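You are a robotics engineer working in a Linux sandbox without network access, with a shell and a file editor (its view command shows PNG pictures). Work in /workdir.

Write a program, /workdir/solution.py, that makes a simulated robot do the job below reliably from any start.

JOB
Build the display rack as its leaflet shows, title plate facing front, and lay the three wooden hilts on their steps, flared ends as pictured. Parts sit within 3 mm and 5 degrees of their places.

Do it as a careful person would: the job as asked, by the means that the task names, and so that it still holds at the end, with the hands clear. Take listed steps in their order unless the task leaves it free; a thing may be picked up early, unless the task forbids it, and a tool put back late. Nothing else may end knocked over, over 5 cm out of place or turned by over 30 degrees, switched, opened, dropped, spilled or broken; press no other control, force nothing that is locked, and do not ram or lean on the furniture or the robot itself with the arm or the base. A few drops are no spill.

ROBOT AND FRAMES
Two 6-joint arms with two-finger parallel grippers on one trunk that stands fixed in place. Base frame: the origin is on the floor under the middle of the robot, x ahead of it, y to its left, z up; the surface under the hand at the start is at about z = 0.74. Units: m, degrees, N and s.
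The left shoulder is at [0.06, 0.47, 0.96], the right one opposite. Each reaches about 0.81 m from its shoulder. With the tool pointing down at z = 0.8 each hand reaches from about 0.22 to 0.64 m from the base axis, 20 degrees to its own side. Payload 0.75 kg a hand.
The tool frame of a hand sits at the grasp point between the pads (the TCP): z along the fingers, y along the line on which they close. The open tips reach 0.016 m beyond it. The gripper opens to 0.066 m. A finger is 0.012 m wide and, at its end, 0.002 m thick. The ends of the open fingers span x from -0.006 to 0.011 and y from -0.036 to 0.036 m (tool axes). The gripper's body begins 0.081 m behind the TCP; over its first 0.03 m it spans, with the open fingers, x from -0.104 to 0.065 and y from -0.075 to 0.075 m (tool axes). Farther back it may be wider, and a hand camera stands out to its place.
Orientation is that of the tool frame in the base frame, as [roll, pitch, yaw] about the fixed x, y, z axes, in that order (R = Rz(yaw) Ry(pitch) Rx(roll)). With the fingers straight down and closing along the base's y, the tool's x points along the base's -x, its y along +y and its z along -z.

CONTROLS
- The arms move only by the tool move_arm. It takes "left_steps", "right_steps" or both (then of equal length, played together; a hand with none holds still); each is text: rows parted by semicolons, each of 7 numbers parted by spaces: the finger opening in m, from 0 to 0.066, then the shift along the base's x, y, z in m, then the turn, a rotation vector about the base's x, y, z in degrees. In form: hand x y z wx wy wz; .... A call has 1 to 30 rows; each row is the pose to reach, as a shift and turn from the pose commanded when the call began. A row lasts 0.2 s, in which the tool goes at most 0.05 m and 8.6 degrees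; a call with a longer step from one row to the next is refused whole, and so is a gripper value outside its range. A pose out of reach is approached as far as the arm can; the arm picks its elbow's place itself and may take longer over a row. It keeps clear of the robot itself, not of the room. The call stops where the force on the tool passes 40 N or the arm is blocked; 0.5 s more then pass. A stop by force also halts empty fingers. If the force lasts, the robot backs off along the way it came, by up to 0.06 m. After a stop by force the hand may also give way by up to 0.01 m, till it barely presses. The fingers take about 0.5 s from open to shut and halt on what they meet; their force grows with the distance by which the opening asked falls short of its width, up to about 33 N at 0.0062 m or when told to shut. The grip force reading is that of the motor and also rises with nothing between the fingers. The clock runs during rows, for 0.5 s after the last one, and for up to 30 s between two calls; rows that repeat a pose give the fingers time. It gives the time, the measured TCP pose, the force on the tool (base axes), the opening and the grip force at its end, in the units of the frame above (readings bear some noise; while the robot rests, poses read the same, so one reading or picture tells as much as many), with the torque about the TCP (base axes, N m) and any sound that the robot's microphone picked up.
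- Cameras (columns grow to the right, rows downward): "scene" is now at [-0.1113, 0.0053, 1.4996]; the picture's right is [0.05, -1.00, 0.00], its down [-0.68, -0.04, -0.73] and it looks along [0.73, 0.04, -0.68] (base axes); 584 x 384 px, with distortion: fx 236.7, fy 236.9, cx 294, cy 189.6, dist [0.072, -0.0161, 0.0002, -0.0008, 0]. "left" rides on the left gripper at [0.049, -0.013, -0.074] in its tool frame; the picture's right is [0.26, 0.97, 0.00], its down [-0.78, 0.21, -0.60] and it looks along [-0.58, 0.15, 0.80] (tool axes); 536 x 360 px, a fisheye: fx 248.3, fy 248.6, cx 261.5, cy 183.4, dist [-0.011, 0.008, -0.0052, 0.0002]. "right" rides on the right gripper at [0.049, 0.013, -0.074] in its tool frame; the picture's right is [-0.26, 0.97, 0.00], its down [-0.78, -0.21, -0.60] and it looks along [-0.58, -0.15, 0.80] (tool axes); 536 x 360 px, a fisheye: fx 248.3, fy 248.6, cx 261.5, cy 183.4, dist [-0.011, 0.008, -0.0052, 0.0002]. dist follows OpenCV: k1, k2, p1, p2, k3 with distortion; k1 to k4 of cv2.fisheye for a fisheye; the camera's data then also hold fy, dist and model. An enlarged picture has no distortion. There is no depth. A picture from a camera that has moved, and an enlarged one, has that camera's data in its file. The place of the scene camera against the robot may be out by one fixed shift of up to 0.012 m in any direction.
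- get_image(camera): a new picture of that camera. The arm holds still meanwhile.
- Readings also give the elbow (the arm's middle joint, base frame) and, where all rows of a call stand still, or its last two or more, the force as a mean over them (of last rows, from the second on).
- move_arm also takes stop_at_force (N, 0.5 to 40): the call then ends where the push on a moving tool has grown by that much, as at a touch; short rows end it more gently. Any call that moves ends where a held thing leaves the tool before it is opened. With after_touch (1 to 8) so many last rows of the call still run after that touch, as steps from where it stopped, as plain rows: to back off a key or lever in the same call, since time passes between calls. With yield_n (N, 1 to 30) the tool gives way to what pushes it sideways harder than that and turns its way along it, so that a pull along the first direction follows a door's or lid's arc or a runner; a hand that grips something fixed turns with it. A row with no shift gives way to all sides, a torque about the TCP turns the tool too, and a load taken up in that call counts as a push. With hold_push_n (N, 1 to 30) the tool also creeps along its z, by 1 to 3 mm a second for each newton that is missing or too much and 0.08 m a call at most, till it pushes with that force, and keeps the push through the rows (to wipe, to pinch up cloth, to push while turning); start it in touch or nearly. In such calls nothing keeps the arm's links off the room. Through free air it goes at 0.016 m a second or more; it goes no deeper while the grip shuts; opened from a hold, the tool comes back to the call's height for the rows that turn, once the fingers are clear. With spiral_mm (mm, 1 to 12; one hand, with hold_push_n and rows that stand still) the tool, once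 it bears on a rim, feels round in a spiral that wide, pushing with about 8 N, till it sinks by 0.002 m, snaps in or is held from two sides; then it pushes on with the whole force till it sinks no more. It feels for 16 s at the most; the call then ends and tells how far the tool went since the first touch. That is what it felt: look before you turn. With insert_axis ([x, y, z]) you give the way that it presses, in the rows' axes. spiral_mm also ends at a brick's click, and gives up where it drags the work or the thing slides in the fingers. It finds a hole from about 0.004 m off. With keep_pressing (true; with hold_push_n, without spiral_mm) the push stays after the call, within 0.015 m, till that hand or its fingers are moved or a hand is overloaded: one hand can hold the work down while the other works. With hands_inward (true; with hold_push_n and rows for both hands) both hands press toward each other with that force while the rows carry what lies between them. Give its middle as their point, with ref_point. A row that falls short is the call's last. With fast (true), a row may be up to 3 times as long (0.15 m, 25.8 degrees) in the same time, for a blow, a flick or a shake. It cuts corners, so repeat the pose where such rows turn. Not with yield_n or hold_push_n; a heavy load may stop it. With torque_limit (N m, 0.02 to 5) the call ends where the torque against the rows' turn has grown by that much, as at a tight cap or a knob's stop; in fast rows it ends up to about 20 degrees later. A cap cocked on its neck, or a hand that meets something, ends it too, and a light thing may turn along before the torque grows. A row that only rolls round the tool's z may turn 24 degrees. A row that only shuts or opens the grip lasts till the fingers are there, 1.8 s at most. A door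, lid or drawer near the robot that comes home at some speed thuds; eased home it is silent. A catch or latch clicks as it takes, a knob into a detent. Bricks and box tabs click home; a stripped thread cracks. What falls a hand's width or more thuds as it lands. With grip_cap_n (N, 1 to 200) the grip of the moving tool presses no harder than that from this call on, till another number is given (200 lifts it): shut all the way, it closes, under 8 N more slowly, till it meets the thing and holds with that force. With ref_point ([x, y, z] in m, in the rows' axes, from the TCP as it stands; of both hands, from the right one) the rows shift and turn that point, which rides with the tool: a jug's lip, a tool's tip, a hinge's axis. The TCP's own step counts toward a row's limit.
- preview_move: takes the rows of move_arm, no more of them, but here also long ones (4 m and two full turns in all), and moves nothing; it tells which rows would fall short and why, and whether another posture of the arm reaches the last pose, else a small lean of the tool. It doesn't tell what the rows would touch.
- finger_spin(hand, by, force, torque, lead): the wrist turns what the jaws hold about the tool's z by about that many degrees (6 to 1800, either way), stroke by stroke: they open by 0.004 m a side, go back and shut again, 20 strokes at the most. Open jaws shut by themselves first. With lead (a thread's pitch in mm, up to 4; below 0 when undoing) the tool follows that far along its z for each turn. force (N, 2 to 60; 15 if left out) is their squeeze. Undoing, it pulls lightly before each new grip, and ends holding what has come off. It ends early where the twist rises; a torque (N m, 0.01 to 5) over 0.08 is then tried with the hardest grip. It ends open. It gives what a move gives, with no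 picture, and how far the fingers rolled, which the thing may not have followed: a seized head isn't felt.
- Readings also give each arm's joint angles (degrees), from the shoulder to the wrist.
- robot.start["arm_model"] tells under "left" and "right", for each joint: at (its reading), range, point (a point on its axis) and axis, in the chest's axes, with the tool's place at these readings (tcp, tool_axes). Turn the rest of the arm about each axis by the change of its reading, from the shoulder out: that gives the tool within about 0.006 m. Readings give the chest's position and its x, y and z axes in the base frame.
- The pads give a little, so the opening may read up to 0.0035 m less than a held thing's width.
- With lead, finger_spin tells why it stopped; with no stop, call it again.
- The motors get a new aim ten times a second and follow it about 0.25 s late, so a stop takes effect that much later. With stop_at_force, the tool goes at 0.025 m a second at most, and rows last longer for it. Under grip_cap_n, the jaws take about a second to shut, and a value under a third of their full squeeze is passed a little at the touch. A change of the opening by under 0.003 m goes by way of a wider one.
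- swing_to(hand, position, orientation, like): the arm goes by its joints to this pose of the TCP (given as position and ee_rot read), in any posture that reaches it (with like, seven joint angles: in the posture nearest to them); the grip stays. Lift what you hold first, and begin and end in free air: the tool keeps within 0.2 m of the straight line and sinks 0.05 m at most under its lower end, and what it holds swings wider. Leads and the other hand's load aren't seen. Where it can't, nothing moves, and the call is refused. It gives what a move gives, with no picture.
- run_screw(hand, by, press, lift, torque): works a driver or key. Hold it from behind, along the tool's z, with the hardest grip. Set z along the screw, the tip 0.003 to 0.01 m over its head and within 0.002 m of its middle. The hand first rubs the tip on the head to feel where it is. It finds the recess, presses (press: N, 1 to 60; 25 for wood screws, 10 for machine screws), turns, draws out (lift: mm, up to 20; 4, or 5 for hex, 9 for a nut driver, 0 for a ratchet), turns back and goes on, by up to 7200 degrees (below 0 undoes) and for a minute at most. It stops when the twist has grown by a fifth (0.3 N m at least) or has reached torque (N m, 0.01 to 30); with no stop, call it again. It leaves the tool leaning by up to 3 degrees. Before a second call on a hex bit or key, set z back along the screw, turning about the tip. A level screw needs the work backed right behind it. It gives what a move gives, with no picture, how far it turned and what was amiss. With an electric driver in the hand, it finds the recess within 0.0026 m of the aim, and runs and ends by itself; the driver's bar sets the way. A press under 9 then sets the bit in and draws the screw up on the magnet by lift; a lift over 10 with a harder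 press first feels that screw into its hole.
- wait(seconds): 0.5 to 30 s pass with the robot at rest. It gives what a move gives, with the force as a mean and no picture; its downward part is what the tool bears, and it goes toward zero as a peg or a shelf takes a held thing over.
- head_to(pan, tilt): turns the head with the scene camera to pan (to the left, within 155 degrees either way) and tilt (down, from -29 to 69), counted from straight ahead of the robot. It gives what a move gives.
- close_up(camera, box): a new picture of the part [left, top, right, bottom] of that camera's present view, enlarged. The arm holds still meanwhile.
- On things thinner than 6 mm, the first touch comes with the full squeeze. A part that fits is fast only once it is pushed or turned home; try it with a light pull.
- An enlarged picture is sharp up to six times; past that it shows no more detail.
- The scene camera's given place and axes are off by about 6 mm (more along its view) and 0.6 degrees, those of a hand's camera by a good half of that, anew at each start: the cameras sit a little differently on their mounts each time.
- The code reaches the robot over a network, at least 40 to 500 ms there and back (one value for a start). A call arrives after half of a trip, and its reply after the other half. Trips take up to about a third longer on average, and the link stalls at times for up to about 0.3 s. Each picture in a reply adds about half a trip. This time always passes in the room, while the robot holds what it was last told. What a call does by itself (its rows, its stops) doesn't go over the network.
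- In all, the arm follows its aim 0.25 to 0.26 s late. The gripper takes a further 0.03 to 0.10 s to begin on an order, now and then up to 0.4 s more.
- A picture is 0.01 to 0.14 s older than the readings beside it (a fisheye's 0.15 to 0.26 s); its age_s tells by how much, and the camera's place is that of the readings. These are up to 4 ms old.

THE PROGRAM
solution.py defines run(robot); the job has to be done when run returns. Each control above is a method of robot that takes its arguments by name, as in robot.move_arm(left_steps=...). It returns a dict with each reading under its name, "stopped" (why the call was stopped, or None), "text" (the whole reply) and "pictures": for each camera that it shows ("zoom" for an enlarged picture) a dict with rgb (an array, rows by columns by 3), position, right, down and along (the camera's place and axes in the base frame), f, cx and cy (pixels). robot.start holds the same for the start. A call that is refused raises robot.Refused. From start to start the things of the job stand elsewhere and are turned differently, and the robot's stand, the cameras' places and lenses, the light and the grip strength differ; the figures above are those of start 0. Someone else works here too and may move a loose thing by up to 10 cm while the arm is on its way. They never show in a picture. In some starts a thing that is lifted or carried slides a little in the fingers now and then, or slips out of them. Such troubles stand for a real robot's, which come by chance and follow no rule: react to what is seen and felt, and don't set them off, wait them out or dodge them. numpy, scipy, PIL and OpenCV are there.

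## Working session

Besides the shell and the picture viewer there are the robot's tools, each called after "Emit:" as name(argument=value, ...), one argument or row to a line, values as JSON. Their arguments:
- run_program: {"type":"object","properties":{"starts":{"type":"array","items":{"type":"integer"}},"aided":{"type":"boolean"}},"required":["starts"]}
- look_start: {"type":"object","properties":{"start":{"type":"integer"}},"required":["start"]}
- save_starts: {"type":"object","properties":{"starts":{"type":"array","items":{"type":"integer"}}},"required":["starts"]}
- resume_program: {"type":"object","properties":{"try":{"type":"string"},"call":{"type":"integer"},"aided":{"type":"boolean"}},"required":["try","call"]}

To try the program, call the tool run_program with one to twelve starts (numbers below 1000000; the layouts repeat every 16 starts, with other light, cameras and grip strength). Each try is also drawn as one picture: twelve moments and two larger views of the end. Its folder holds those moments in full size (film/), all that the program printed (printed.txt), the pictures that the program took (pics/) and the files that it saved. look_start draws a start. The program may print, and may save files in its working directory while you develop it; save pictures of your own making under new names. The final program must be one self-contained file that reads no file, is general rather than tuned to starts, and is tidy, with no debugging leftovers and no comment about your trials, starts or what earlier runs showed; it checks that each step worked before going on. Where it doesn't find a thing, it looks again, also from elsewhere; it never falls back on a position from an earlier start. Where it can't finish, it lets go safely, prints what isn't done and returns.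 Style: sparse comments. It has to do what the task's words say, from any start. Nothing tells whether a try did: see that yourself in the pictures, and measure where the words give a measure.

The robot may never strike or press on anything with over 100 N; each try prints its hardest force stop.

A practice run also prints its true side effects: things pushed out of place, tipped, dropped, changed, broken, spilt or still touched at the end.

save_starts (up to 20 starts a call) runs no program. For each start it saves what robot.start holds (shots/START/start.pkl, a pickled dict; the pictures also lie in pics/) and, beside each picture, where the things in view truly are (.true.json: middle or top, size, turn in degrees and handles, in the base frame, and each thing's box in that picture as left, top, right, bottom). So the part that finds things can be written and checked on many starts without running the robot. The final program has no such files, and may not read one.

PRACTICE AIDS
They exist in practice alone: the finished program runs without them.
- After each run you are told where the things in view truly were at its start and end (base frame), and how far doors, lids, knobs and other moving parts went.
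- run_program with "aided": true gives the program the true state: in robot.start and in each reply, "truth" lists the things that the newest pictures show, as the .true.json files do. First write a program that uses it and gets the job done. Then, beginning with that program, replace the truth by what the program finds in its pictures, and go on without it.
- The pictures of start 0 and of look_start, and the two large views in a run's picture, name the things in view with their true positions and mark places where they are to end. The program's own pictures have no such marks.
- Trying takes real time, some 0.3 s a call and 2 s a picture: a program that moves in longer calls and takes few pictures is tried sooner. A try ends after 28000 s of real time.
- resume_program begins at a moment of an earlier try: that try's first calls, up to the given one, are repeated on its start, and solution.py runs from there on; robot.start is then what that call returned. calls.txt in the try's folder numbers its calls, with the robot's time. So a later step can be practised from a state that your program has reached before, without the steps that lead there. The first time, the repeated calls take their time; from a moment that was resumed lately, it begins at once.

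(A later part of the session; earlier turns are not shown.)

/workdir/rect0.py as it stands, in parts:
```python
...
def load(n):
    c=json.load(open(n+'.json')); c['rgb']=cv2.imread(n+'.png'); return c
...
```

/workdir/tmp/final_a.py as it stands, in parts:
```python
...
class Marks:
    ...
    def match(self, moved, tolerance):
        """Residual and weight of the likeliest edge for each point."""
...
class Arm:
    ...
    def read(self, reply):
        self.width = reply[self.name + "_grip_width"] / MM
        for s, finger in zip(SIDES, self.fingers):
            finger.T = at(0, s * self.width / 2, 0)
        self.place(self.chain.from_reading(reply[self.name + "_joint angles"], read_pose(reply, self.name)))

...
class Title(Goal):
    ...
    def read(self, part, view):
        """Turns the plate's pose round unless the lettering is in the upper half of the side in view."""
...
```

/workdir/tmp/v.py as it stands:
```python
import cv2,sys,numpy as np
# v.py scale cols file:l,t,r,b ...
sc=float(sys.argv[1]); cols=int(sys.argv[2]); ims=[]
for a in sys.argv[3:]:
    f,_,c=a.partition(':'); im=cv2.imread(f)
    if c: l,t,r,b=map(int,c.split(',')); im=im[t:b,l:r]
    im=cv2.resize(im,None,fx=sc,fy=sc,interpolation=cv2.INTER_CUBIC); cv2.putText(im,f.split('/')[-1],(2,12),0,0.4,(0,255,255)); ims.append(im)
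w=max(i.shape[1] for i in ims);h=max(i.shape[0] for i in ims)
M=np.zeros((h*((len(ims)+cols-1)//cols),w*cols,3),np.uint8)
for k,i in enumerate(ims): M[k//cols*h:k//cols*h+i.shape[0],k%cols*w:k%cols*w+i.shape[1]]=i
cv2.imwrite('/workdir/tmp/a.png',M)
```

Emit:
run_program(
  starts=[107,109,114,115],
)

```text
start 107: the program ran to its end; ended at 1781 s after 1161 calls; force stops 0; side effects: none; picture: runs/034_start107/film.png
truly, at the start (base frame, m): stepped upright middle [0.563, 0.275, 0.805], turned -90.0 degrees; stepped upright middle [0.563, 0.345, 0.805], turned -90.0 degrees; oak tie rail middle [0.646, -0.314, 0.759], turned 62.0 degrees; locking peg middle [0.493, 0.238, 0.782], turned 94.0 degrees; locking peg middle [0.577, 0.473, 0.782], turned -121.0 degrees; hilt saddle middle [0.532, 0.438, 0.767], turned -88.0 degrees; hilt saddle middle [0.443, 0.533, 0.748], turned 71.0 degrees; hilt saddle middle [0.465, 0.453, 0.767], turned -15.0 degrees; hilt saddle middle [0.68, 0.443, 0.767], turned 35.0 degrees; hilt saddle middle [0.355, 0.447, 0.767], turned 55.0 degrees; hilt saddle middle [0.687, 0.316, 0.767], turned 18.0 degrees; brass title plate middle [0.353, 0.06, 0.767], turned -90.0 degrees; cream wooden hilt middle [0.458, -0.25, 0.774], turned -90.0 degrees; red wooden hilt middle [0.533, -0.25, 0.774], turned -90.0 degrees; brown wooden hilt middle [0.383, -0.25, 0.774], turned -90.0 degrees; walnut plinth middle [0.506, 0.06, 0.761], turned -90.0 degrees
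truly, at the end (base frame, m): stepped upright middle [0.519, -0.011, 0.808], turned -90.0 degrees; stepped upright middle [0.519, 0.13, 0.808], turned -90.0 degrees; oak tie rail middle [0.566, 0.06, 0.817], turned 90.0 degrees; locking peg middle [0.566, -0.031, 0.834], turned -45.0 degrees; locking peg middle [0.566, 0.151, 0.834], turned 87.0 degrees; hilt saddle middle [0.469, -0.011, 0.805], turned 90.0 degrees; hilt saddle middle [0.469, 0.13, 0.805], turned -90.0 degrees; hilt saddle middle [0.569, 0.13, 0.865], turned -90.0 degrees; hilt saddle middle [0.519, -0.011, 0.835], turned 90.0 degrees; hilt saddle middle [0.519, 0.13, 0.835], turned 90.0 degrees; brass title plate middle [0.423, 0.059, 0.778], turned -90.0 degrees; cream wooden hilt middle [0.469, 0.06, 0.826], turned -90.0 degrees; red wooden hilt middle [0.519, 0.059, 0.856], turned -90.0 degrees; brown wooden hilt middle [0.569, 0.059, 0.886], turned -90.0 degrees
right peg: the peg wasn't caught
right peg: the peg wasn't caught
right peg: the peg wasn't caught
right peg: the peg wasn't caught
left saddle of step 3: the saddle doesn't go in
The rack is built.

start 109: the program ran to its end; ended at 1448 s after 833 calls; force stops 0; side effects: none; picture: runs/034_start109/film.png
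truly, at the start (base frame, m): stepped upright middle [0.513, 0.225, 0.805], turned -90.0 degrees; stepped upright middle [0.513, 0.295, 0.805], turned -90.0 degrees; oak tie rail middle [0.649, -0.274, 0.759], turned 3.0 degrees; locking peg middle [0.524, 0.412, 0.782], turned -177.0 degrees; locking peg middle [0.371, 0.436, 0.77], turned 19.0 degrees; hilt saddle middle [0.326, 0.416, 0.767], turned 152.0 degrees; hilt saddle middle [0.261, 0.418, 0.755], turned 171.0 degrees; hilt saddle middle [0.477, 0.338, 0.767], turned 71.0 degrees; hilt saddle middle [0.377, 0.319, 0.767], turned -94.0 degrees; hilt saddle middle [0.474, 0.445, 0.756], turned -38.0 degrees; hilt saddle middle [0.639, 0.347, 0.767], turned -10.0 degrees; brass title plate middle [0.303, 0.01, 0.767], turned -90.0 degrees; cream wooden hilt middle [0.408, -0.3, 0.774], turned -90.0 degrees; red wooden hilt middle [0.483, -0.3, 0.774], turned -90.0 degrees; brown wooden hilt middle [0.333, -0.3, 0.774], turned -90.0 degrees; walnut plinth middle [0.455, 0.01, 0.761], turned -90.0 degrees
truly, at the end (base frame, m): stepped upright middle [0.469, -0.06, 0.808], turned -90.0 degrees; stepped upright middle [0.469, 0.08, 0.808], turned -90.0 degrees; oak tie rail middle [0.516, 0.009, 0.817], turned 90.0 degrees; locking peg middle [0.516, 0.1, 0.834], turned 27.0 degrees; locking peg middle [0.516, -0.082, 0.834], turned -171.0 degrees; hilt saddle middle [0.469, -0.06, 0.835], turned 90.0 degrees; hilt saddle middle [0.519, 0.08, 0.865], turned -90.0 degrees; hilt saddle middle [0.419, -0.06, 0.805], turned -90.0 degrees; hilt saddle middle [0.519, -0.06, 0.865], turned -90.0 degrees; hilt saddle middle [0.469, 0.08, 0.835], turned 90.0 degrees; hilt saddle middle [0.419, 0.08, 0.805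], turned 90.0 degrees; brass title plate middle [0.373, 0.01, 0.778], turned -90.0 degrees; cream wooden hilt middle [0.419, 0.01, 0.826], turned -90.0 degrees; red wooden hilt middle [0.469, 0.01, 0.856], turned -90.0 degrees; brown wooden hilt middle [0.519, 0.009, 0.886], turned -90.0 degrees
cream hilt: the right arm was stopped: stopped in row 2 (right hand): the held thing left the tool; the commanded pose is now the measured one
red hilt: the right arm was stopped: stopped in row 1 (right hand): the held thing left the tool; the commanded pose is now the measured one
The rack is built.

start 114: the program ran to its end; ended at 1328 s after 785 calls; force stops 0; side effects: none; picture: runs/034_start114/film.png
truly, at the start (base frame, m): stepped upright middle [0.463, 0.125, 0.805], turned -90.0 degrees; stepped upright middle [0.463, 0.195, 0.805], turned -90.0 degrees; oak tie rail middle [0.518, -0.395, 0.769], turned -90.0 degrees; locking peg middle [0.238, 0.316, 0.782], turned -163.0 degrees; locking peg middle [0.459, 0.236, 0.782], turned -33.0 degrees; hilt saddle middle [0.413, 0.325, 0.767], turned 94.0 degrees; hilt saddle middle [0.235, 0.196, 0.767], turned -179.0 degrees; hilt saddle middle [0.577, 0.317, 0.767], turned -135.0 degrees; hilt saddle middle [0.282, 0.066, 0.76], turned 97.0 degrees; hilt saddle middle [0.601, 0.164, 0.767], turned -86.0 degrees; hilt saddle middle [0.332, 0.296, 0.767], turned 95.0 degrees; brass title plate middle [0.253, -0.09, 0.767], turned -90.0 degrees; cream wooden hilt middle [0.358, -0.4, 0.774], turned -90.0 degrees; red wooden hilt middle [0.433, -0.4, 0.774], turned -90.0 degrees; brown wooden hilt middle [0.283, -0.4, 0.774], turned -90.0 degrees; walnut plinth middle [0.405, -0.09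, 0.761], turned -90.0 degrees
truly, at the end (base frame, m): stepped upright middle [0.419, -0.16, 0.808], turned -90.0 degrees; stepped upright middle [0.418, -0.02, 0.808], turned -90.0 degrees; oak tie rail middle [0.466, -0.09, 0.817], turned -90.0 degrees; locking peg middle [0.466, -0.181, 0.834], turned -101.0 degrees; locking peg middle [0.466, 0.001, 0.834], turned -153.0 degrees; hilt saddle middle [0.368, -0.16, 0.805], turned 90.0 degrees; hilt saddle middle [0.468, -0.019, 0.865], turned -90.0 degrees; hilt saddle middle [0.418, -0.02, 0.835], turned -90.0 degrees; hilt saddle middle [0.469, -0.16, 0.865], turned -90.0 degrees; hilt saddle middle [0.368, -0.02, 0.805], turned -90.0 degrees; hilt saddle middle [0.419, -0.16, 0.835], turned 90.0 degrees; brass title plate middle [0.323, -0.09, 0.778], turned -90.0 degrees; cream wooden hilt middle [0.368, -0.092, 0.826], turned -90.0 degrees; red wooden hilt middle [0.419, -0.09, 0.856], turned -90.0 degrees; brown wooden hilt middle [0.468, -0.09, 0.886], turned -90.0 degrees; folded blue t-shirt middle [0.505, 0.537, 0.771], turned -89.0 degrees
right peg: the peg wasn't caught
The rack is built.

start 115: the program ran to its end; ended at 1330 s after 821 calls; force stops 0; side effects: none; picture: runs/034_start115/film.png
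truly, at the start (base frame, m): stepped upright middle [0.613, 0.225, 0.805], turned -90.0 degrees; stepped upright middle [0.613, 0.295, 0.805], turned -90.0 degrees; oak tie rail middle [0.639, -0.389, 0.759], turned 86.0 degrees; locking peg middle [0.363, 0.264, 0.77], turned -114.0 degrees; locking peg middle [0.411, 0.304, 0.782], turned -64.0 degrees; hilt saddle middle [0.582, 0.415, 0.767], turned 4.0 degrees; hilt saddle middle [0.473, 0.475, 0.748], turned 135.0 degrees; hilt saddle middle [0.391, 0.115, 0.767], turned 129.0 degrees; hilt saddle middle [0.694, 0.371, 0.767], turned -55.0 degrees; hilt saddle middle [0.459, 0.292, 0.768], turned -152.0 degrees; hilt saddle middle [0.584, 0.33, 0.767], turned 81.0 degrees; brass title plate middle [0.403, 0.01, 0.767], turned -90.0 degrees; cream wooden hilt middle [0.508, -0.3, 0.774], turned -90.0 degrees; red wooden hilt middle [0.583, -0.3, 0.774], turned -90.0 degrees; brown wooden hilt middle [0.433, -0.3, 0.774], turned -90.0 degrees; walnut plinth middle [0.556, 0.01, 0.761], turned -90.0 degrees
truly, at the end (base frame, m): stepped upright middle [0.569, 0.08, 0.808], turned -90.0 degrees; stepped upright middle [0.569, -0.06, 0.808], turned -90.0 degrees; oak tie rail middle [0.616, 0.009, 0.817], turned 90.0 degrees; locking peg middle [0.616, -0.083, 0.834], turned 81.0 degrees; locking peg middle [0.615, 0.1, 0.834], turned -180.0 degrees; hilt saddle middle [0.519, -0.06, 0.805], turned -90.0 degrees; hilt saddle middle [0.619, -0.06, 0.865], turned -90.0 degrees; hilt saddle middle [0.569, -0.06, 0.835], turned 90.0 degrees; hilt saddle middle [0.569, 0.08, 0.835], turned -90.0 degrees; hilt saddle middle [0.619, 0.08, 0.865], turned -90.0 degrees; hilt saddle middle [0.519, 0.079, 0.805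], turned 90.0 degrees; brass title plate middle [0.473, 0.009, 0.778], turned -90.0 degrees; cream wooden hilt middle [0.519, 0.008, 0.826], turned -90.0 degrees; red wooden hilt middle [0.569, 0.009, 0.856], turned -90.0 degrees; brown wooden hilt middle [0.619, 0.008, 0.886], turned -90.0 degrees
The rack is built.
```

```bash
cd /workdir; ls runs/034_start107/film | tr '\n' ' '; echo; tail -150 runs/034_start109/calls.txt | awk '{printf "%s:%s:%s ",$1,$2,substr($4,1,2); if(NF>4) printf "[%s] ",$0}'; echo; ls runs/034_start109/pics/*.png | sed 's/.*\///' | sort -n | tail -75 | tr '\n' ' '; echo; ls runs/034_start107/pics/*.png | sed 's/.*\///' | sort -n | tail -9 | tr '\n' ' '
```

```text
00_0s.png 01_71s.png 02_105s.png 03_187s.png 04_263s.png 05_416s.png 06_612s.png 07_891s.png 08_1044s.png 09_1289s.png 10_1513s.png 11_1781s.png 
684:1213.0:ge 685:1214.6:mo 686:1215.7:mo 687:1217.0:mo 688:1218.2:mo 689:1219.7:mo 690:1221.4:mo 691:1223.3:mo 692:1223.7:ge 693:1228.4:mo 694:1228.8:cl 695:1229.4:cl 696:1230.4:ge 697:1234.2:mo 698:1234.6:cl 699:1235.2:cl 700:1236.1:ge 701:1239.3:mo 702:1239.7:cl 703:1240.3:cl 704:1241.3:ge 705:1244.4:mo 706:1244.8:cl 707:1245.4:cl 708:1246.4:ge 709:1249.5:mo 710:1249.9:cl 711:1250.5:cl 712:1251.5:ge 713:1254.7:mo 714:1255.0:cl 715:1255.6:cl 716:1256.6:ge 717:1259.9:mo 718:1260.3:cl 719:1260.9:cl 720:1261.8:ge 721:1264.9:mo 722:1265.3:cl 723:1265.9:cl 724:1266.9:ge 725:1270.2:mo 726:1270.6:cl 727:1271.2:cl 728:1272.2:ge 729:1275.4:mo 730:1277.1:mo 731:1277.5:cl 732:1278.1:cl 733:1279.0:ge 734:1286.6:mo 735:1287.0:ge 736:1289.2:mo 737:1289.6:ge 738:1291.3:mo 739:1292.4:mo 740:1293.7:mo 741:1294.8:mo 742:1296.8:mo 743:1298.5:mo 744:1300.6:mo 745:1301.0:ge 746:1303.3:mo 747:1304.4:sw 748:1305.9:mo 749:1313.0:mo 750:1315.2:mo 751:1315.5:cl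 752:1316.2:cl 753:1316.7:cl 754:1317.3:cl 755:1317.9:cl 756:1318.5:cl 757:1328.9:mo 758:1331.2:mo 759:1331.6:ge 760:1333.5:mo 761:1335.3:mo 762:1335.7:ge 763:1337.5:mo 764:1338.6:mo 765:1339.9:mo 766:1341.9:mo 767:1343.6:mo 768:1345.6:mo 769:1346.0:ge 770:1351.1:mo 771:1351.5:cl 772:1352.1:cl 773:1353.0:ge 774:1356.6:mo 775:1357.0:cl 776:1357.6:cl 777:1358.6:ge 778:1361.5:mo 779:1361.8:cl 780:1362.5:cl 781:1363.5:ge 782:1366.8:mo 783:1367.2:cl 784:1367.8:cl 785:1368.8:ge 786:1372.4:mo 787:1374.2:mo 788:1374.6:cl 789:1375.2:cl 790:1376.2:ge 791:1383.4:mo 792:1383.8:ge 793:1385.9:mo 794:1386.3:ge 795:1387.8:mo 796:1388.9:mo 797:1390.2:mo 798:1391.7:mo 799:1393.4:mo 800:1395.3:mo 801:1395.7:ge 802:1401.3:mo 803:1401.7:cl 804:1402.3:cl 805:1403.1:ge 806:1407.2:mo 807:1407.6:cl 808:1408.2:cl 809:1409.2:ge 810:1412.0:mo 811:1412.5:cl 812:1413.1:cl 813:1414.0:ge 814:1417.3:mo 815:1417.7:cl 816:1418.3:cl 817:1419.2:ge 818:1422.9:mo 819:1424.6:mo 820:1425.0:cl 821:1425.6:cl 822:1426.5:ge 823:1435.3:mo 824:1437.6:mo 825:1438.0:cl 826:1438.6:cl 827:1439.8:cl 828:1441.7:cl 829:1442.3:cl 830:1443.6:cl 831:1445.7:cl 832:1446.3:cl 833:1447.2:cl 
760_zoom.png 761_zoom.png 762_right.png 764_zoom.png 765_zoom.png 766_right.png 768_zoom.png 769_zoom.png 770_right.png 772_zoom.png 773_zoom.png 774_right.png 776_zoom.png 777_zoom.png 778_right.png 780_zoom.png 781_zoom.png 782_right.png 786_zoom.png 787_zoom.png 788_right.png 790_right.png 792_right.png 800_right.png 806_zoom.png 807_zoom.png 808_zoom.png 809_zoom.png 810_zoom.png 811_zoom.png 814_right.png 817_right.png 825_right.png 827_zoom.png 828_zoom.png 829_right.png 831_zoom.png 832_zoom.png 833_right.png 835_zoom.png 836_zoom.png 837_right.png 839_zoom.png 840_zoom.png 841_right.png 844_zoom.png 845_zoom.png 846_right.png 848_right.png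 850_right.png 857_right.png 859_zoom.png 860_zoom.png 861_right.png 863_zoom.png 864_zoom.png 865_right.png 867_zoom.png 868_zoom.png 869_right.png 872_zoom.png 873_zoom.png 874_right.png 877_zoom.png 878_zoom.png 879_right.png 882_zoom.png 883_zoom.png 884_zoom.png 885_zoom.png 886_zoom.png 887_zoom.png 888_zoom.png 889_zoom.png 890_zoom.png 
1214_zoom.png 1215_zoom.png 1216_zoom.png 1217_zoom.png 1218_zoom.png 1219_zoom.png 1220_zoom.png 1221_zoom.png 1222_zoom.png 
```

View /workdir/runs/034_start107/film.png

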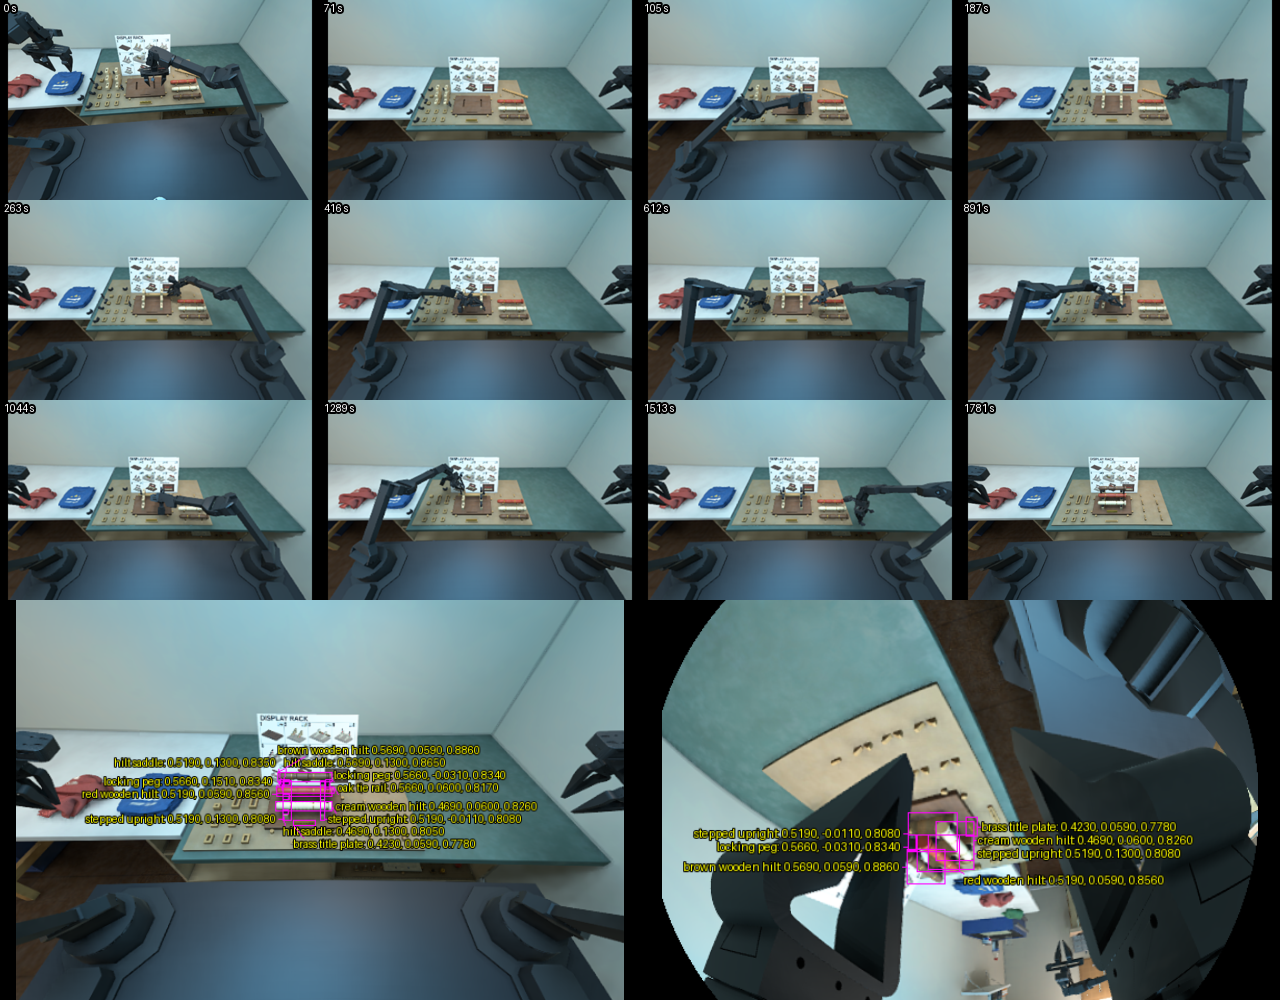

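```bash
cd /workdir; rm -f tmp/a.png; L(){ ls runs/034_start$1/pics/*_zoom.png | sed 's/.*\///' | sort -n | tail -$2 | head -1 | sed "s|^|runs/034_start$1/pics/|"; }; ./py tmp/v.py 0.8 3 $(L 107 3) $(L 107 2) $(L 107 1) $(L 109 3) $(L 114 3) $(L 115 3); grep -n swing runs/034_start109/calls.txt
```

```text
1:1 1.2 s swing_to
2:2 2.4 s swing_to
670:670 1184.3 s swing_to
747:747 1304.4 s swing_to
```

View /workdir/tmp/a.png

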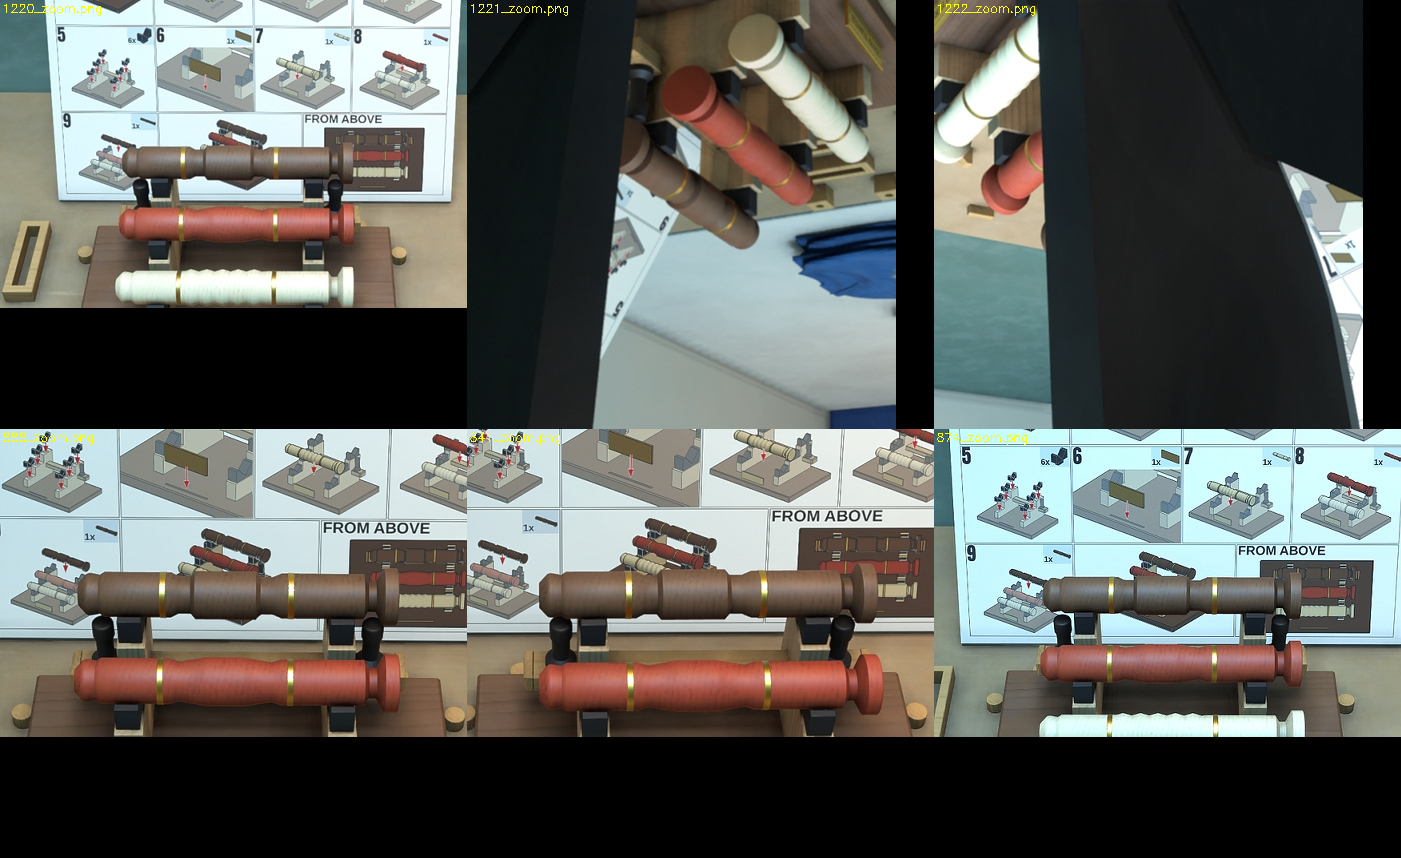

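```bash
cd /workdir; cat > tmp/t11.py <<'E'
import json,glob,sys,numpy as np
run=sys.argv[1]
fs=sorted(glob.glob('runs/%s/pics/*t.json'%run),key=lambda f:int(f.split('/')[-1].split('_')[0]))
for f in fs:
    n=int(f.split('/')[-1].split('_')[0])
    if int(sys.argv[2])<n<int(sys.argv[3]):
        d=json.load(open(f)); print(f.split('/')[-1][:-5],np.round(d['position'],2).tolist(),end='; ')
E
./py tmp/t11.py 034_start107 215 420; echo; ./py tmp/t11.py 034_start114 215 330
```

```text
224_right [0.55, -0.15, 0.85]; 233_right [0.55, -0.15, 0.85]; 241_right [0.55, -0.16, 0.85]; 251_right [0.55, -0.14, 0.85]; 257_right [0.55, -0.17, 0.89]; 263_right [0.6, -0.18, 0.88]; 267_right [0.6, -0.17, 0.88]; 272_right [0.61, -0.16, 0.88]; 277_right [0.61, -0.15, 0.88]; 282_right [0.61, -0.14, 0.88]; 288_right [0.61, -0.13, 0.88]; 293_right [0.61, -0.13, 0.88]; 300_right [0.61, -0.13, 0.88]; 308_left [0.44, 0.23, 0.93]; 310_left [0.45, 0.24, 0.91]; 317_left [0.46, 0.25, 0.96]; 321_left [0.46, 0.06, 0.96]; 323_right [0.39, -0.16, 0.9]; 326_right [0.38, -0.13, 0.89]; 336_left [0.46, 0.05, 0.96]; 338_right [0.39, -0.16, 0.89]; 340_right [0.38, -0.14, 0.88]; 367_left [0.45, 0.34, 0.92]; 369_left [0.47, 0.35, 0.91]; 376_left [0.48, 0.37, 0.96]; 379_left [0.46, 0.06, 0.95]; 382_right [0.36, -0.15, 0.92]; 385_right [0.36, -0.13, 0.91]; 394_left [0.46, 0.04, 0.97]; 398_right [0.45, -0.07, 1.0]; 402_left [0.47, 0.06, 0.95]; 404_right [0.38, -0.16, 0.92]; 407_left [0.46, 0.06, 0.95]; 410_right [0.36, -0.15, 0.91]; 412_right [0.36, -0.13, 0.9]; 
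222_right [0.45, -0.27, 0.9]; 227_right [0.46, -0.26, 0.9]; 237_right [0.46, -0.24, 0.9]; 243_right [0.46, -0.24, 0.95]; 249_right [0.51, -0.33, 0.88]; 253_right [0.51, -0.31, 0.88]; 258_right [0.51, -0.3, 0.87]; 264_right [0.51, -0.3, 0.88]; 269_right [0.51, -0.29, 0.87]; 274_right [0.51, -0.28, 0.88]; 279_right [0.51, -0.27, 0.88]; 285_right [0.51, -0.27, 0.87]; 292_right [0.51, -0.27, 0.88]; 299_left [0.3, 0.32, 0.93]; 301_left [0.28, 0.31, 0.91]; 308_left [0.27, 0.31, 0.97]; 311_left [0.46, 0.02, 0.96]; 313_right [0.3, -0.12, 0.92]; 315_right [0.31, -0.1, 0.91]; 326_left [0.46, 0.03, 0.96]; 328_right [0.3, -0.12, 0.92]; 
```

```bash
cd /workdir; rm -f tmp/a.png; P=runs/034_start107/pics; Q=runs/034_start114/pics; C=:120,20,420,260; ./py tmp/v.py 1.4 4 $P/323_right.png$C $P/326_right.png$C $P/340_right.png$C $P/385_right.png$C $P/398_right.png$C $P/404_right.png$C $P/412_right.png$C $Q/315_right.png$C; ./py tmp/t11.py 034_start107 411 500; echo; awk '$1>262 && $1<400 {printf "%s%s ",($1%10==0?$1":":""),substr($4,1,1)}' runs/034_start107/calls.txt; echo; for d in runs/02[5-9]* runs/030*; do echo $d $(grep -B1 "TROUBLE.*peg wasn't" $d/trace.txt | grep -v TROUB | grep -v '^--' | sed 's/.*| peg//; s/ *close_on.*/CLOSE/' | cut -c1-16); done | awk 'NF>1'
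```

```text
412_right [0.36, -0.13, 0.9]; 439_left [0.46, 0.33, 0.92]; 441_left [0.47, 0.35, 0.91]; 449_left [0.46, 0.36, 0.96]; 452_left [0.46, 0.07, 0.94]; 454_right [0.37, -0.15, 0.93]; 456_right [0.36, -0.13, 0.92]; 467_right [0.36, -0.11, 0.91]; 471_right [0.51, -0.1, 0.85]; 476_right [0.51, -0.1, 0.82]; 485_right [0.51, -0.09, 0.79]; 492_right [0.49, -0.13, 0.79]; 495_left [0.53, 0.44, 0.9]; 497_left [0.54, 0.45, 0.89]; 
m m m m c c g 270:m m m m m g m g m m 280:m m m m g m m g m g 290:m m g m m m m m m m 300:m g m g m g m m m m 310:m m m m m m m m m m 320:c c c c c c c c c m 330:g m g m m m m m m g 340:m m g m g m m g m m 350:m m m m m m g m m g 360:m m m g m g m m g m 370:g m g m m m m m m m 380:m m m m m m m m c c 390:c c c c c c c m g m 
runs/027_start43 CLOSE m0.30 0.30/68 [
runs/029_start51 m0.08 0.10/78 [
runs/029_start56 CLOSE
runs/029_start59 m0.07 0.10/79 [ m0.11 0.15/81 [
runs/029_start62 m0.26 0.44/74 [ m0.08 0.11/80 [
runs/030_start56 prod inch 385 CLOSEgrep: runs/026_start0/trace.txt: No such file or directory
```

View /workdir/tmp/a.png

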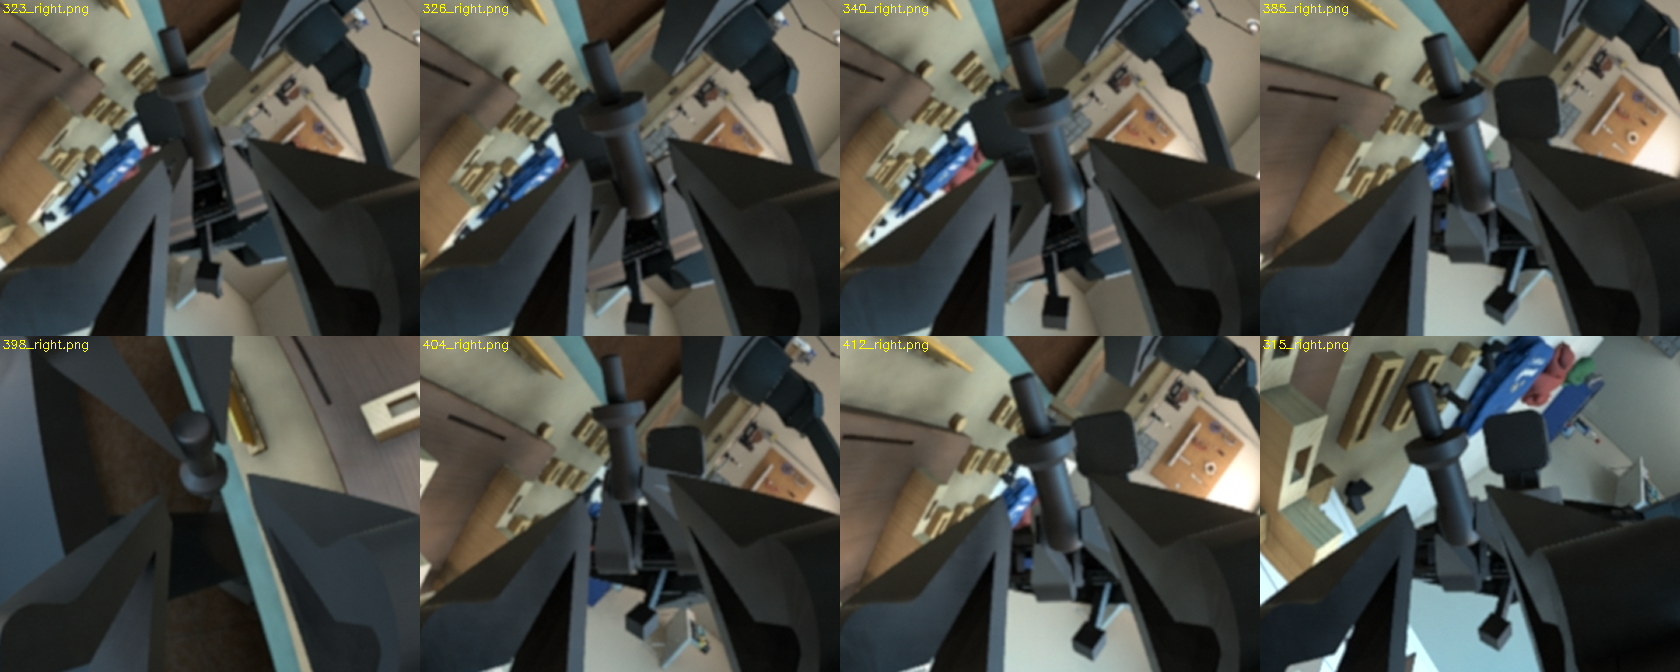

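```bash
cd /workdir; for d in runs/02[5789]* runs/03[03]*; do awk -v d=$d '/hand_over/{h=1} /close_on.*peg/{if(h){c=$0;w=1}; h=0} /close_on/{h=0} /closed/{if(w){split(c,a,"at "); sub(/centre.*/,"",a[2]); sub(/.*peg/,"",a[1]); print substr(d,6),a[1],a[2],$4,$6,$7,$8,$9; n=1}; w=0} /  look/{if(n){s=$0; sub(/.*\| peg/,"",s); print "      ",s}; n=0}' $d/trace.txt; done | paste - - | cut -c1-190 | sort -k1,1 | head -60
```

```text
025_start35  tilt 40 az  113 camz -0.4  [-1.  1. 36.] w 11.3  11.7 [-0.44 -0.17 -0.96 0.13	        m0.74 0.74/77 [-0.2  0.5  0.4  0.9  0.   0.1]
025_start44  tilt 33 az   98 camz -0.4  [-1.  1. 36.] w 11.3  11.5 [ 0.99 0.65 -0.38	        m0.82 0.82/79 [ 0.8 -0.5 -0.5  0.9 -0.2  0.1]
027_start43  tilt 44 az   55 camz -1.0  [ 0.  1. 22.] w 20.8  19.8 [ 1.59 0.08 -0.19	        m0.64 0.64/54 [ 0.4 -0.7  1.   1.2  1.5  0.1]
027_start43  tilt 71 az   29 camz -0.4  [ 0.  1. 36.] w 11.3  24.9 [-37.53 -19.56 15.42 0.16	        m0.41 0.41/27 [ 0.4 -0.7  0.3  0.2 -0.5 -0. ]
027_start43  tilt 76 az   86 camz -0.4  [-1. -1. 53.] w 14.8  12.9 [ 0.51 0.92 -0.34	        m0.70 0.70/40 [ 0.5  0.4 -0.2  0.2 -0.5  0. ]
027_start47  tilt 71 az   29 camz -0.4  [-1. -1. 36.] w 11.3  11.5 [ 0.29 1.32 -0.34	        m0.63 0.63/53 [ 0.3  0.1  0.7  0.9 -0.8 -0.1]
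027_start60  tilt 71 az   29 camz -0.4  [-0. -1. 36.] w 11.3  11.8 [ 1.05 -0.54 -0.53	        m0.69 0.69/49 [-0.   0.9 -0.4  0.7 -0.2  0. ]
028_start49  tilt 72 az  109 camz 0.3  [-1. -1. 36.] w 11.3  11.5 [ 1.24 -0.28 -0.72	        m0.61 0.68/77 [-0.  -0.2 -0.4 -0.3 -0.6 -0. ]
028_start50  tilt 67 az  101 camz 0.2  [ 1. -0. 36.] w 11.3  11.7 [-0.51 0.4 -0.61 -0.01	        m0.62 0.62/85 [-0.5  0.  -0.5 -0.4 -0.3 -0. ]
028_start54  tilt 38 az   98 camz -0.4  [ 1. -0. 36.] w 11.3  11.7 [-1.61 -1.22 -3.27 0.13	        m0.69 0.69/81 [-0.6 -0.2  0.2  0.6 -0.6  0.1]
029_start51  tilt  5 az -145 camz -0.7  [-0.  0. 10.] w 7.2  6.6 [-1.45 0.05 -0.58 -0.18	        m0.76 0.76/88 [-1.4  0.   0.9  0.1 -1.2 -0. ]
029_start51  tilt 75 az  109 camz -0.7  [-1. -1. 36.] w 11.3  11.8 [ 0.83 -0.06 -0.03	        m0.29 0.47/51 [ 0.5  0.4 -0.2  0.3  0.2 -0. ]
029_start52  tilt 72 az   31 camz -0.3  [-0. -1. 36.] w 11.3  11.9 [ 0.24 1.27 -1.24	        m0.76 0.76/52 [ 0.2  0.3  0.6  0.3 -0.2 -0.1]
029_start56  tilt 52 az  109 camz -0.2  [ 1.  0. 36.] w 11.3  12.0 [ 0.86 0.58 -0.27	        m0.64 0.77/61 [ 0.7  0.1 -0.8  0.3 -0.5 -0. ]
029_start56  tilt 56 az  115 camz -0.0  [ 1. -0. 36.] w 11.3  24.9 [ 18. -31.4 26.78	        m0.49 0.73/69 [ 0.2  0.   0.2 -0.4  0.1  0. ]
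029_start56  tilt 63 az  109 camz -0.9  [ 1.  1. 53.] w 14.8  12.9 [ 0.1 0.06 -0.27	        m0.69 0.69/44 [ 0.3  0.5  0.6  0.   0.3 -0. ]
029_start56  tilt 64 az -116 camz -0.6  [-0.  0. 52.] w 14.8  12.9 [ 0.13 -1.32 -1.09	        m0.56 0.56/30 [ 1.8 -0.3  0.2  0.3 -0.3 -0. ]
029_start59  tilt 19 az -138 camz -0.6  [ 1.  0. 22.] w 20.8  19.6 [-0.36 -0.18 -1.63 -0.01	        m0.79 0.79/96 [-0.7  0.1  0.7 -0.6  0.3 -0. ]
029_start59  tilt 73 az  112 camz -0.8  [-1. -1. 53.] w 14.8  13.3 [-0.46 -0.64 -1.36 -0.2	        m0.42 0.58/41 [ 0.4  1.2 -0.1  1.1  0.2  0. ]
029_start62  tilt 45 az  -63 camz -1.0  [ 0. -1. 22.] w 20.8  19.8 [ 2.16 0.21 0.88	        m0.78 0.78/39 [ 0.7 -0.6  0.6 -0.3  0.6 -0. ]
029_start62  tilt 62 az  108 camz -0.9  [-1.  1. 53.] w 14.8  13.3 [-0.07 0.19 -0.11 -0.15	        m0.60 0.60/42 [ 0.7 -0.3 -0.1  0.  -0.9  0. ]
029_start62  tilt 65 az  117 camz -0.4  [ 1.  0. 36.] w 11.3  11.8 [-0.33 0.9 -2.08 0.16	        m0.79 0.79/62 [-0.6  0.1 -0.6 -0.5 -0.2 -0. ]
029_start62  tilt 78 az  -82 camz -0.5  [-0.  0. 52.] w 14.8  13.4 [ 1.15 -0.44 0.01	        m0.71 0.71/27 [ 0.7  0.2  0.1  0.7 -0.3  0. ]
030_start52  tilt 53 az  115 camz -0.9  [-0. -1. 36.] w 11.3  11.9 [ 0.67 -0.32 0.92	        m0.59 0.59/51 [ 0.4 -0.9  0.4 -1.8 -0.  -0.1]
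030_start56  tilt 62 az  121 camz -0.8  [-0. -1. 36.] w 11.3  24.9 [ 21.26 -33.18 21.35	         look 439 l q0.72/819 0.81/939 0.68/1137 cam [-0.8  0.2 -0.6] | rail m0.74 0.75/90 0.73/245 0.
030_start56  tilt 68 az  101 camz 0.2  [ 1. -0. 36.] w 11.3  25.3 [ 6.67 -39.57 17.14	        m0.80 0.80/60 [ 0.1 -0.1 -0.2 -0.9  0.4  0. ]
030_start59  tilt 71 az  108 camz 0.3  [-1. -1. 36.] w 11.3  12.0 [ 1.13 1.02 -0.33	        m0.58 0.68/96 [ 1.4  1.5  0.5 -0.6 -0.5  0. ]
030_start61  tilt 71 az   31 camz -0.4  [-0. -1. 36.] w 11.3  12.1 [ 0.2 1.36 0.09	        m0.74 0.74/52 [ 0.5  0.5  0.4  1.1 -0.2 -0.2]
033_start25  tilt 44 az   41 camz -1.0  [ 1.  1. 52.] w 14.8  13.3 [ 1.77 -0.54 -0.06	        m0.71 0.71/27 [ 0.2  0.9  0.2  0.7  0.8 -0. ]
033_start25  tilt 67 az  111 camz 0.2  [-1. -1. 36.] w 11.3  11.6 [ 0.22 -0.44 0.52	        m0.66 0.66/72 [ 0.5  0.4  0.8  0.4 -0.4  0. ]
033_start9  tilt 54 az  110 camz -0.9  [-1. -1. 36.] w 11.3  12.3 [ 0.04 0.67 0.28	        m0.45 0.45/53 [ 0.6  0.2  0.2  0.9 -0.5 -0.1]
033_start9  tilt 66 az  117 camz 0.2  [-0.  0. 52.] w 14.8  13.2 [ 1.42 0.02 0.03	        m0.73 0.73/69 [-1.1 -0.7  0.3 -1.   0.6 -0. ]
033_start9  tilt 68 az -124 camz -0.2  [ 1. -0. 36.] w 11.3  11.6 [ 1.49 0.02 -0.58	        m0.56 0.79/67 [-0.9 -0.1  0.5 -0.   1.6  0. ]
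033_start9  tilt 69 az  119 camz 0.1  [-0.  0. 52.] w 14.8  12.9 [-0.4 0.03 -0.37 -0.04	        m0.63 0.66/67 [-0.1 -0.4  0.  -0.4 -0.4 -0. ]
033_start9  tilt 69 az -124 camz -0.2  [ 1. -0. 36.] w 11.3  11.7 [ 0.31 -1.75 -0.63	        m0.53 0.76/70 [-1.1 -0.   0.6  0.   1.6  0. ]
033_start9  tilt 69 az -124 camz -0.2  [ 1. -0. 36.] w 11.3  11.8 [ 1.92 -0.31 0.46	        m0.54 0.77/70 [-0.5 -0.3  1.4 -0.6  1.2  0.1]
033_start9  tilt 70 az  119 camz 0.1  [-0.  0. 52.] w 14.8  13.1 [ 1.06 -0.13 1.26	        m0.63 0.63/69 [-0.4 -0.1  0.2  0.4 -0.3 -0. ]
```

```bash
cd /workdir; cat > tmp/t12.py <<'E'
import pickle,re,numpy as np
for run in ('027_start43','029_start56','030_start56'):
    L={n:(name,k,o) for n,name,k,o in pickle.load(open('runs/%s/log.pkl'%run,'rb'))}; tr=open('runs/%s/trace.txt'%run).read().split('\n')
    for i,l in enumerate(tr):
        m=re.match(r" TROUBLE (\d+) the peg wasn't",l)
        if m:
            n=int(m.group(1)); print(run,n,[(L[k][2]['right_grip_width'],L[k][2]['left_grip_width']) for k in range(n-3,n+1) if 'right_grip_width' in L[k][2]]); print('\n'.join(x[:150] for x in tr[i-4:i] if 'look' in x or 'inch' in x))
E
./py tmp/t12.py; for r in 029_start51 029_start59 029_start62; do grep -B3 "TROUBLE.*peg wasn't" runs/$r/trace.txt | cut -c1-140; done
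```

```text
027_start43 297 [(0.0249, 0.0135), (0.0178, 0.013), (0.0249, 0.0135), (0.0249, 0.0135)]
  look 289 r q0.73/650 cam [-0.2  0.1  0.3] | peg m0.82 0.82/60 [-0.8  0.6 -0.   0.7  1.  -0. ]
  look 291 r q0.71/591 cam [-0.4 -0.2  0. ] | peg m0.75 0.75/60 [ 0.1 -0.1  0.3  0.4  0.5  0. ]
027_start43 308 [(0.0249, 0.0135), (0.0249, 0.0135), (0.0249, 0.0135)]
  look 301 l q0.59/274 cam [-0.3  0.1 -0.2] | peg m0.41 0.41/27 [ 0.4 -0.7  0.3  0.2 -0.5 -0. ]
  look 303 r q0.61/314 cam [ 1.   0.9 -0.5] | peg m0.19 0.20/64 [ 2.5  1.7 -1.9 -0.1 -1.9  0. ]
  look 306 r q0.63/308 cam [ 0.3 -0.3  0.4] | peg m0.30 0.30/68 [-0.   2.9  1.9  0.9 -2.1  0. ]
029_start56 287 [(0.0249, 0.0123), (0.0178, 0.0121), (0.0249, 0.0125), (0.0249, 0.0125)]
  look 278 r q0.63/473 cam [ 0.5  0.6 -0.6] | peg m0.55 0.55/53 [ 2.1 -0.7 -2.7 -1.7 -0.6  0. ]
  look 281 r q0.59/529 cam [ 0.2  0.2 -0.4] | peg m0.43 0.51/70 [-1.1  0.1  0.5 -0.2 -0.4  0. ]
030_start56 388 [(0.0249, 0.0128), (0.0166, 0.0125), (0.0253, 0.0127), (0.0253, 0.0127)]
  look 378 r q0.52/738 cam [ 0.2  0.7 -1. ] | peg m0.33 0.36/69 [-2.6  0.5 -0.6  0.2  0.3 -0. ]
  look 381 r q0.57/775 cam [-0.1  0.3 -0.6] | peg m0.65 0.70/72 [-0.3 -0.1 -0.1  0.1  0.2  0. ]
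   prod inch 385 want 0.36 got [-1.61  1.08 -0.8 ]
030_start56 428 [(0.0253, 0.013), (0.0172, 0.0126), (0.0249, 0.013), (0.0249, 0.013)]
  look 419 r q0.69/333 cam [0.2 1.  0.4] | peg m0.27 0.44/55 [ 0.5 -0.3  1.9  0.7  0.3  0. ]
  look 422 r q0.69/315 cam [-0.   1.   0.5] | peg m0.37 0.41/54 [-0.1  0.6  0.3  0.2 -0.3  0. ]
    shifted in hand m0.72 [  5.2   4.    7.1  12.7 -15.3   0.4]
  look 301 r q0.53/403 cam [ 0.1 -0.2 -1.1] | peg m0.12 0.13/71 [ 0.4  0.4  1.9 -0.8 -0.6 -0. ]
  look 304 r q0.46/360 cam [ 0.1 -1.   1. ] | peg m0.08 0.10/78 [ 1.2  0.3  1.2 -0.   0.3  0. ]
 TROUBLE 306 the peg wasn't caught [25.1, 13.1]
    shifted in hand m0.66 [  6.6   0.3   7.    1.  -20.6   0.6]
  look 253 r q0.54/397 cam [-0.7  0.9 -3.3] | peg m0.15 0.16/71 [ 0.8  1.2 -0.7 -0.1  0.3  0. ]
  look 255 r q0.51/352 cam [ 1.5 -1.3  1.5] | peg m0.07 0.10/79 [-0.2 -0.6  0.1 -0.7 -0.6 -0. ]
 TROUBLE 257 the peg wasn't caught [25.3, 13.2]
--
  look 260 l q0.62/254 cam [ 2.3 -2.   1.6] | peg m0.70 0.70/30 [-0.7 -0.6  0.1  0.3  0.2  0. ]
  look 262 r q0.58/395 cam [ 0.8 -0.6 -0.4] | peg m0.18 0.20/63 [ 1.2  0.7 -1.4  0.   1.6  0. ]
  look 265 r q0.49/416 cam [-1.2  0.6 -1.5] | peg m0.11 0.15/81 [ 1.9 -0.7  1.2  1.1  2.2 -0. ]
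 TROUBLE 267 the peg wasn't caught [25.3, 13.2]
    shifted in hand m0.51 [ -5.4  -3.6   5.7 -10.4  15.8   1.2]
  look 357 r q0.64/401 cam [ 1.  -0.5 -0.1] | peg m0.24 0.45/59 [ 2.1  1.8 -3.7 -1.4 -0.8 -0. ]
  look 359 r q0.62/416 cam [ 1.1 -0.8  0.1] | peg m0.26 0.44/74 [ 0.7  0.7  0.   0.4 -0.4 -0. ]
 TROUBLE 361 the peg wasn't caught [24.9, 13.0]
--
    shifted in hand m0.61 [-2.9 -2.8  0.7  1.2  1.   0.3]
  look 366 r q0.56/690 cam [ 1.3 -0.3  0.3] | peg m0.13 0.21/70 [ 0.1  0.5  1.  -0.1 -0.   0. ]
  look 369 r q0.54/715 cam [ 0.3 -0.1 -0.1] | peg m0.08 0.11/80 [ 0.1  0.1 -0.5  0.8 -1.4 -0. ]
 TROUBLE 371 the peg wasn't caught [24.9, 13.0]
```

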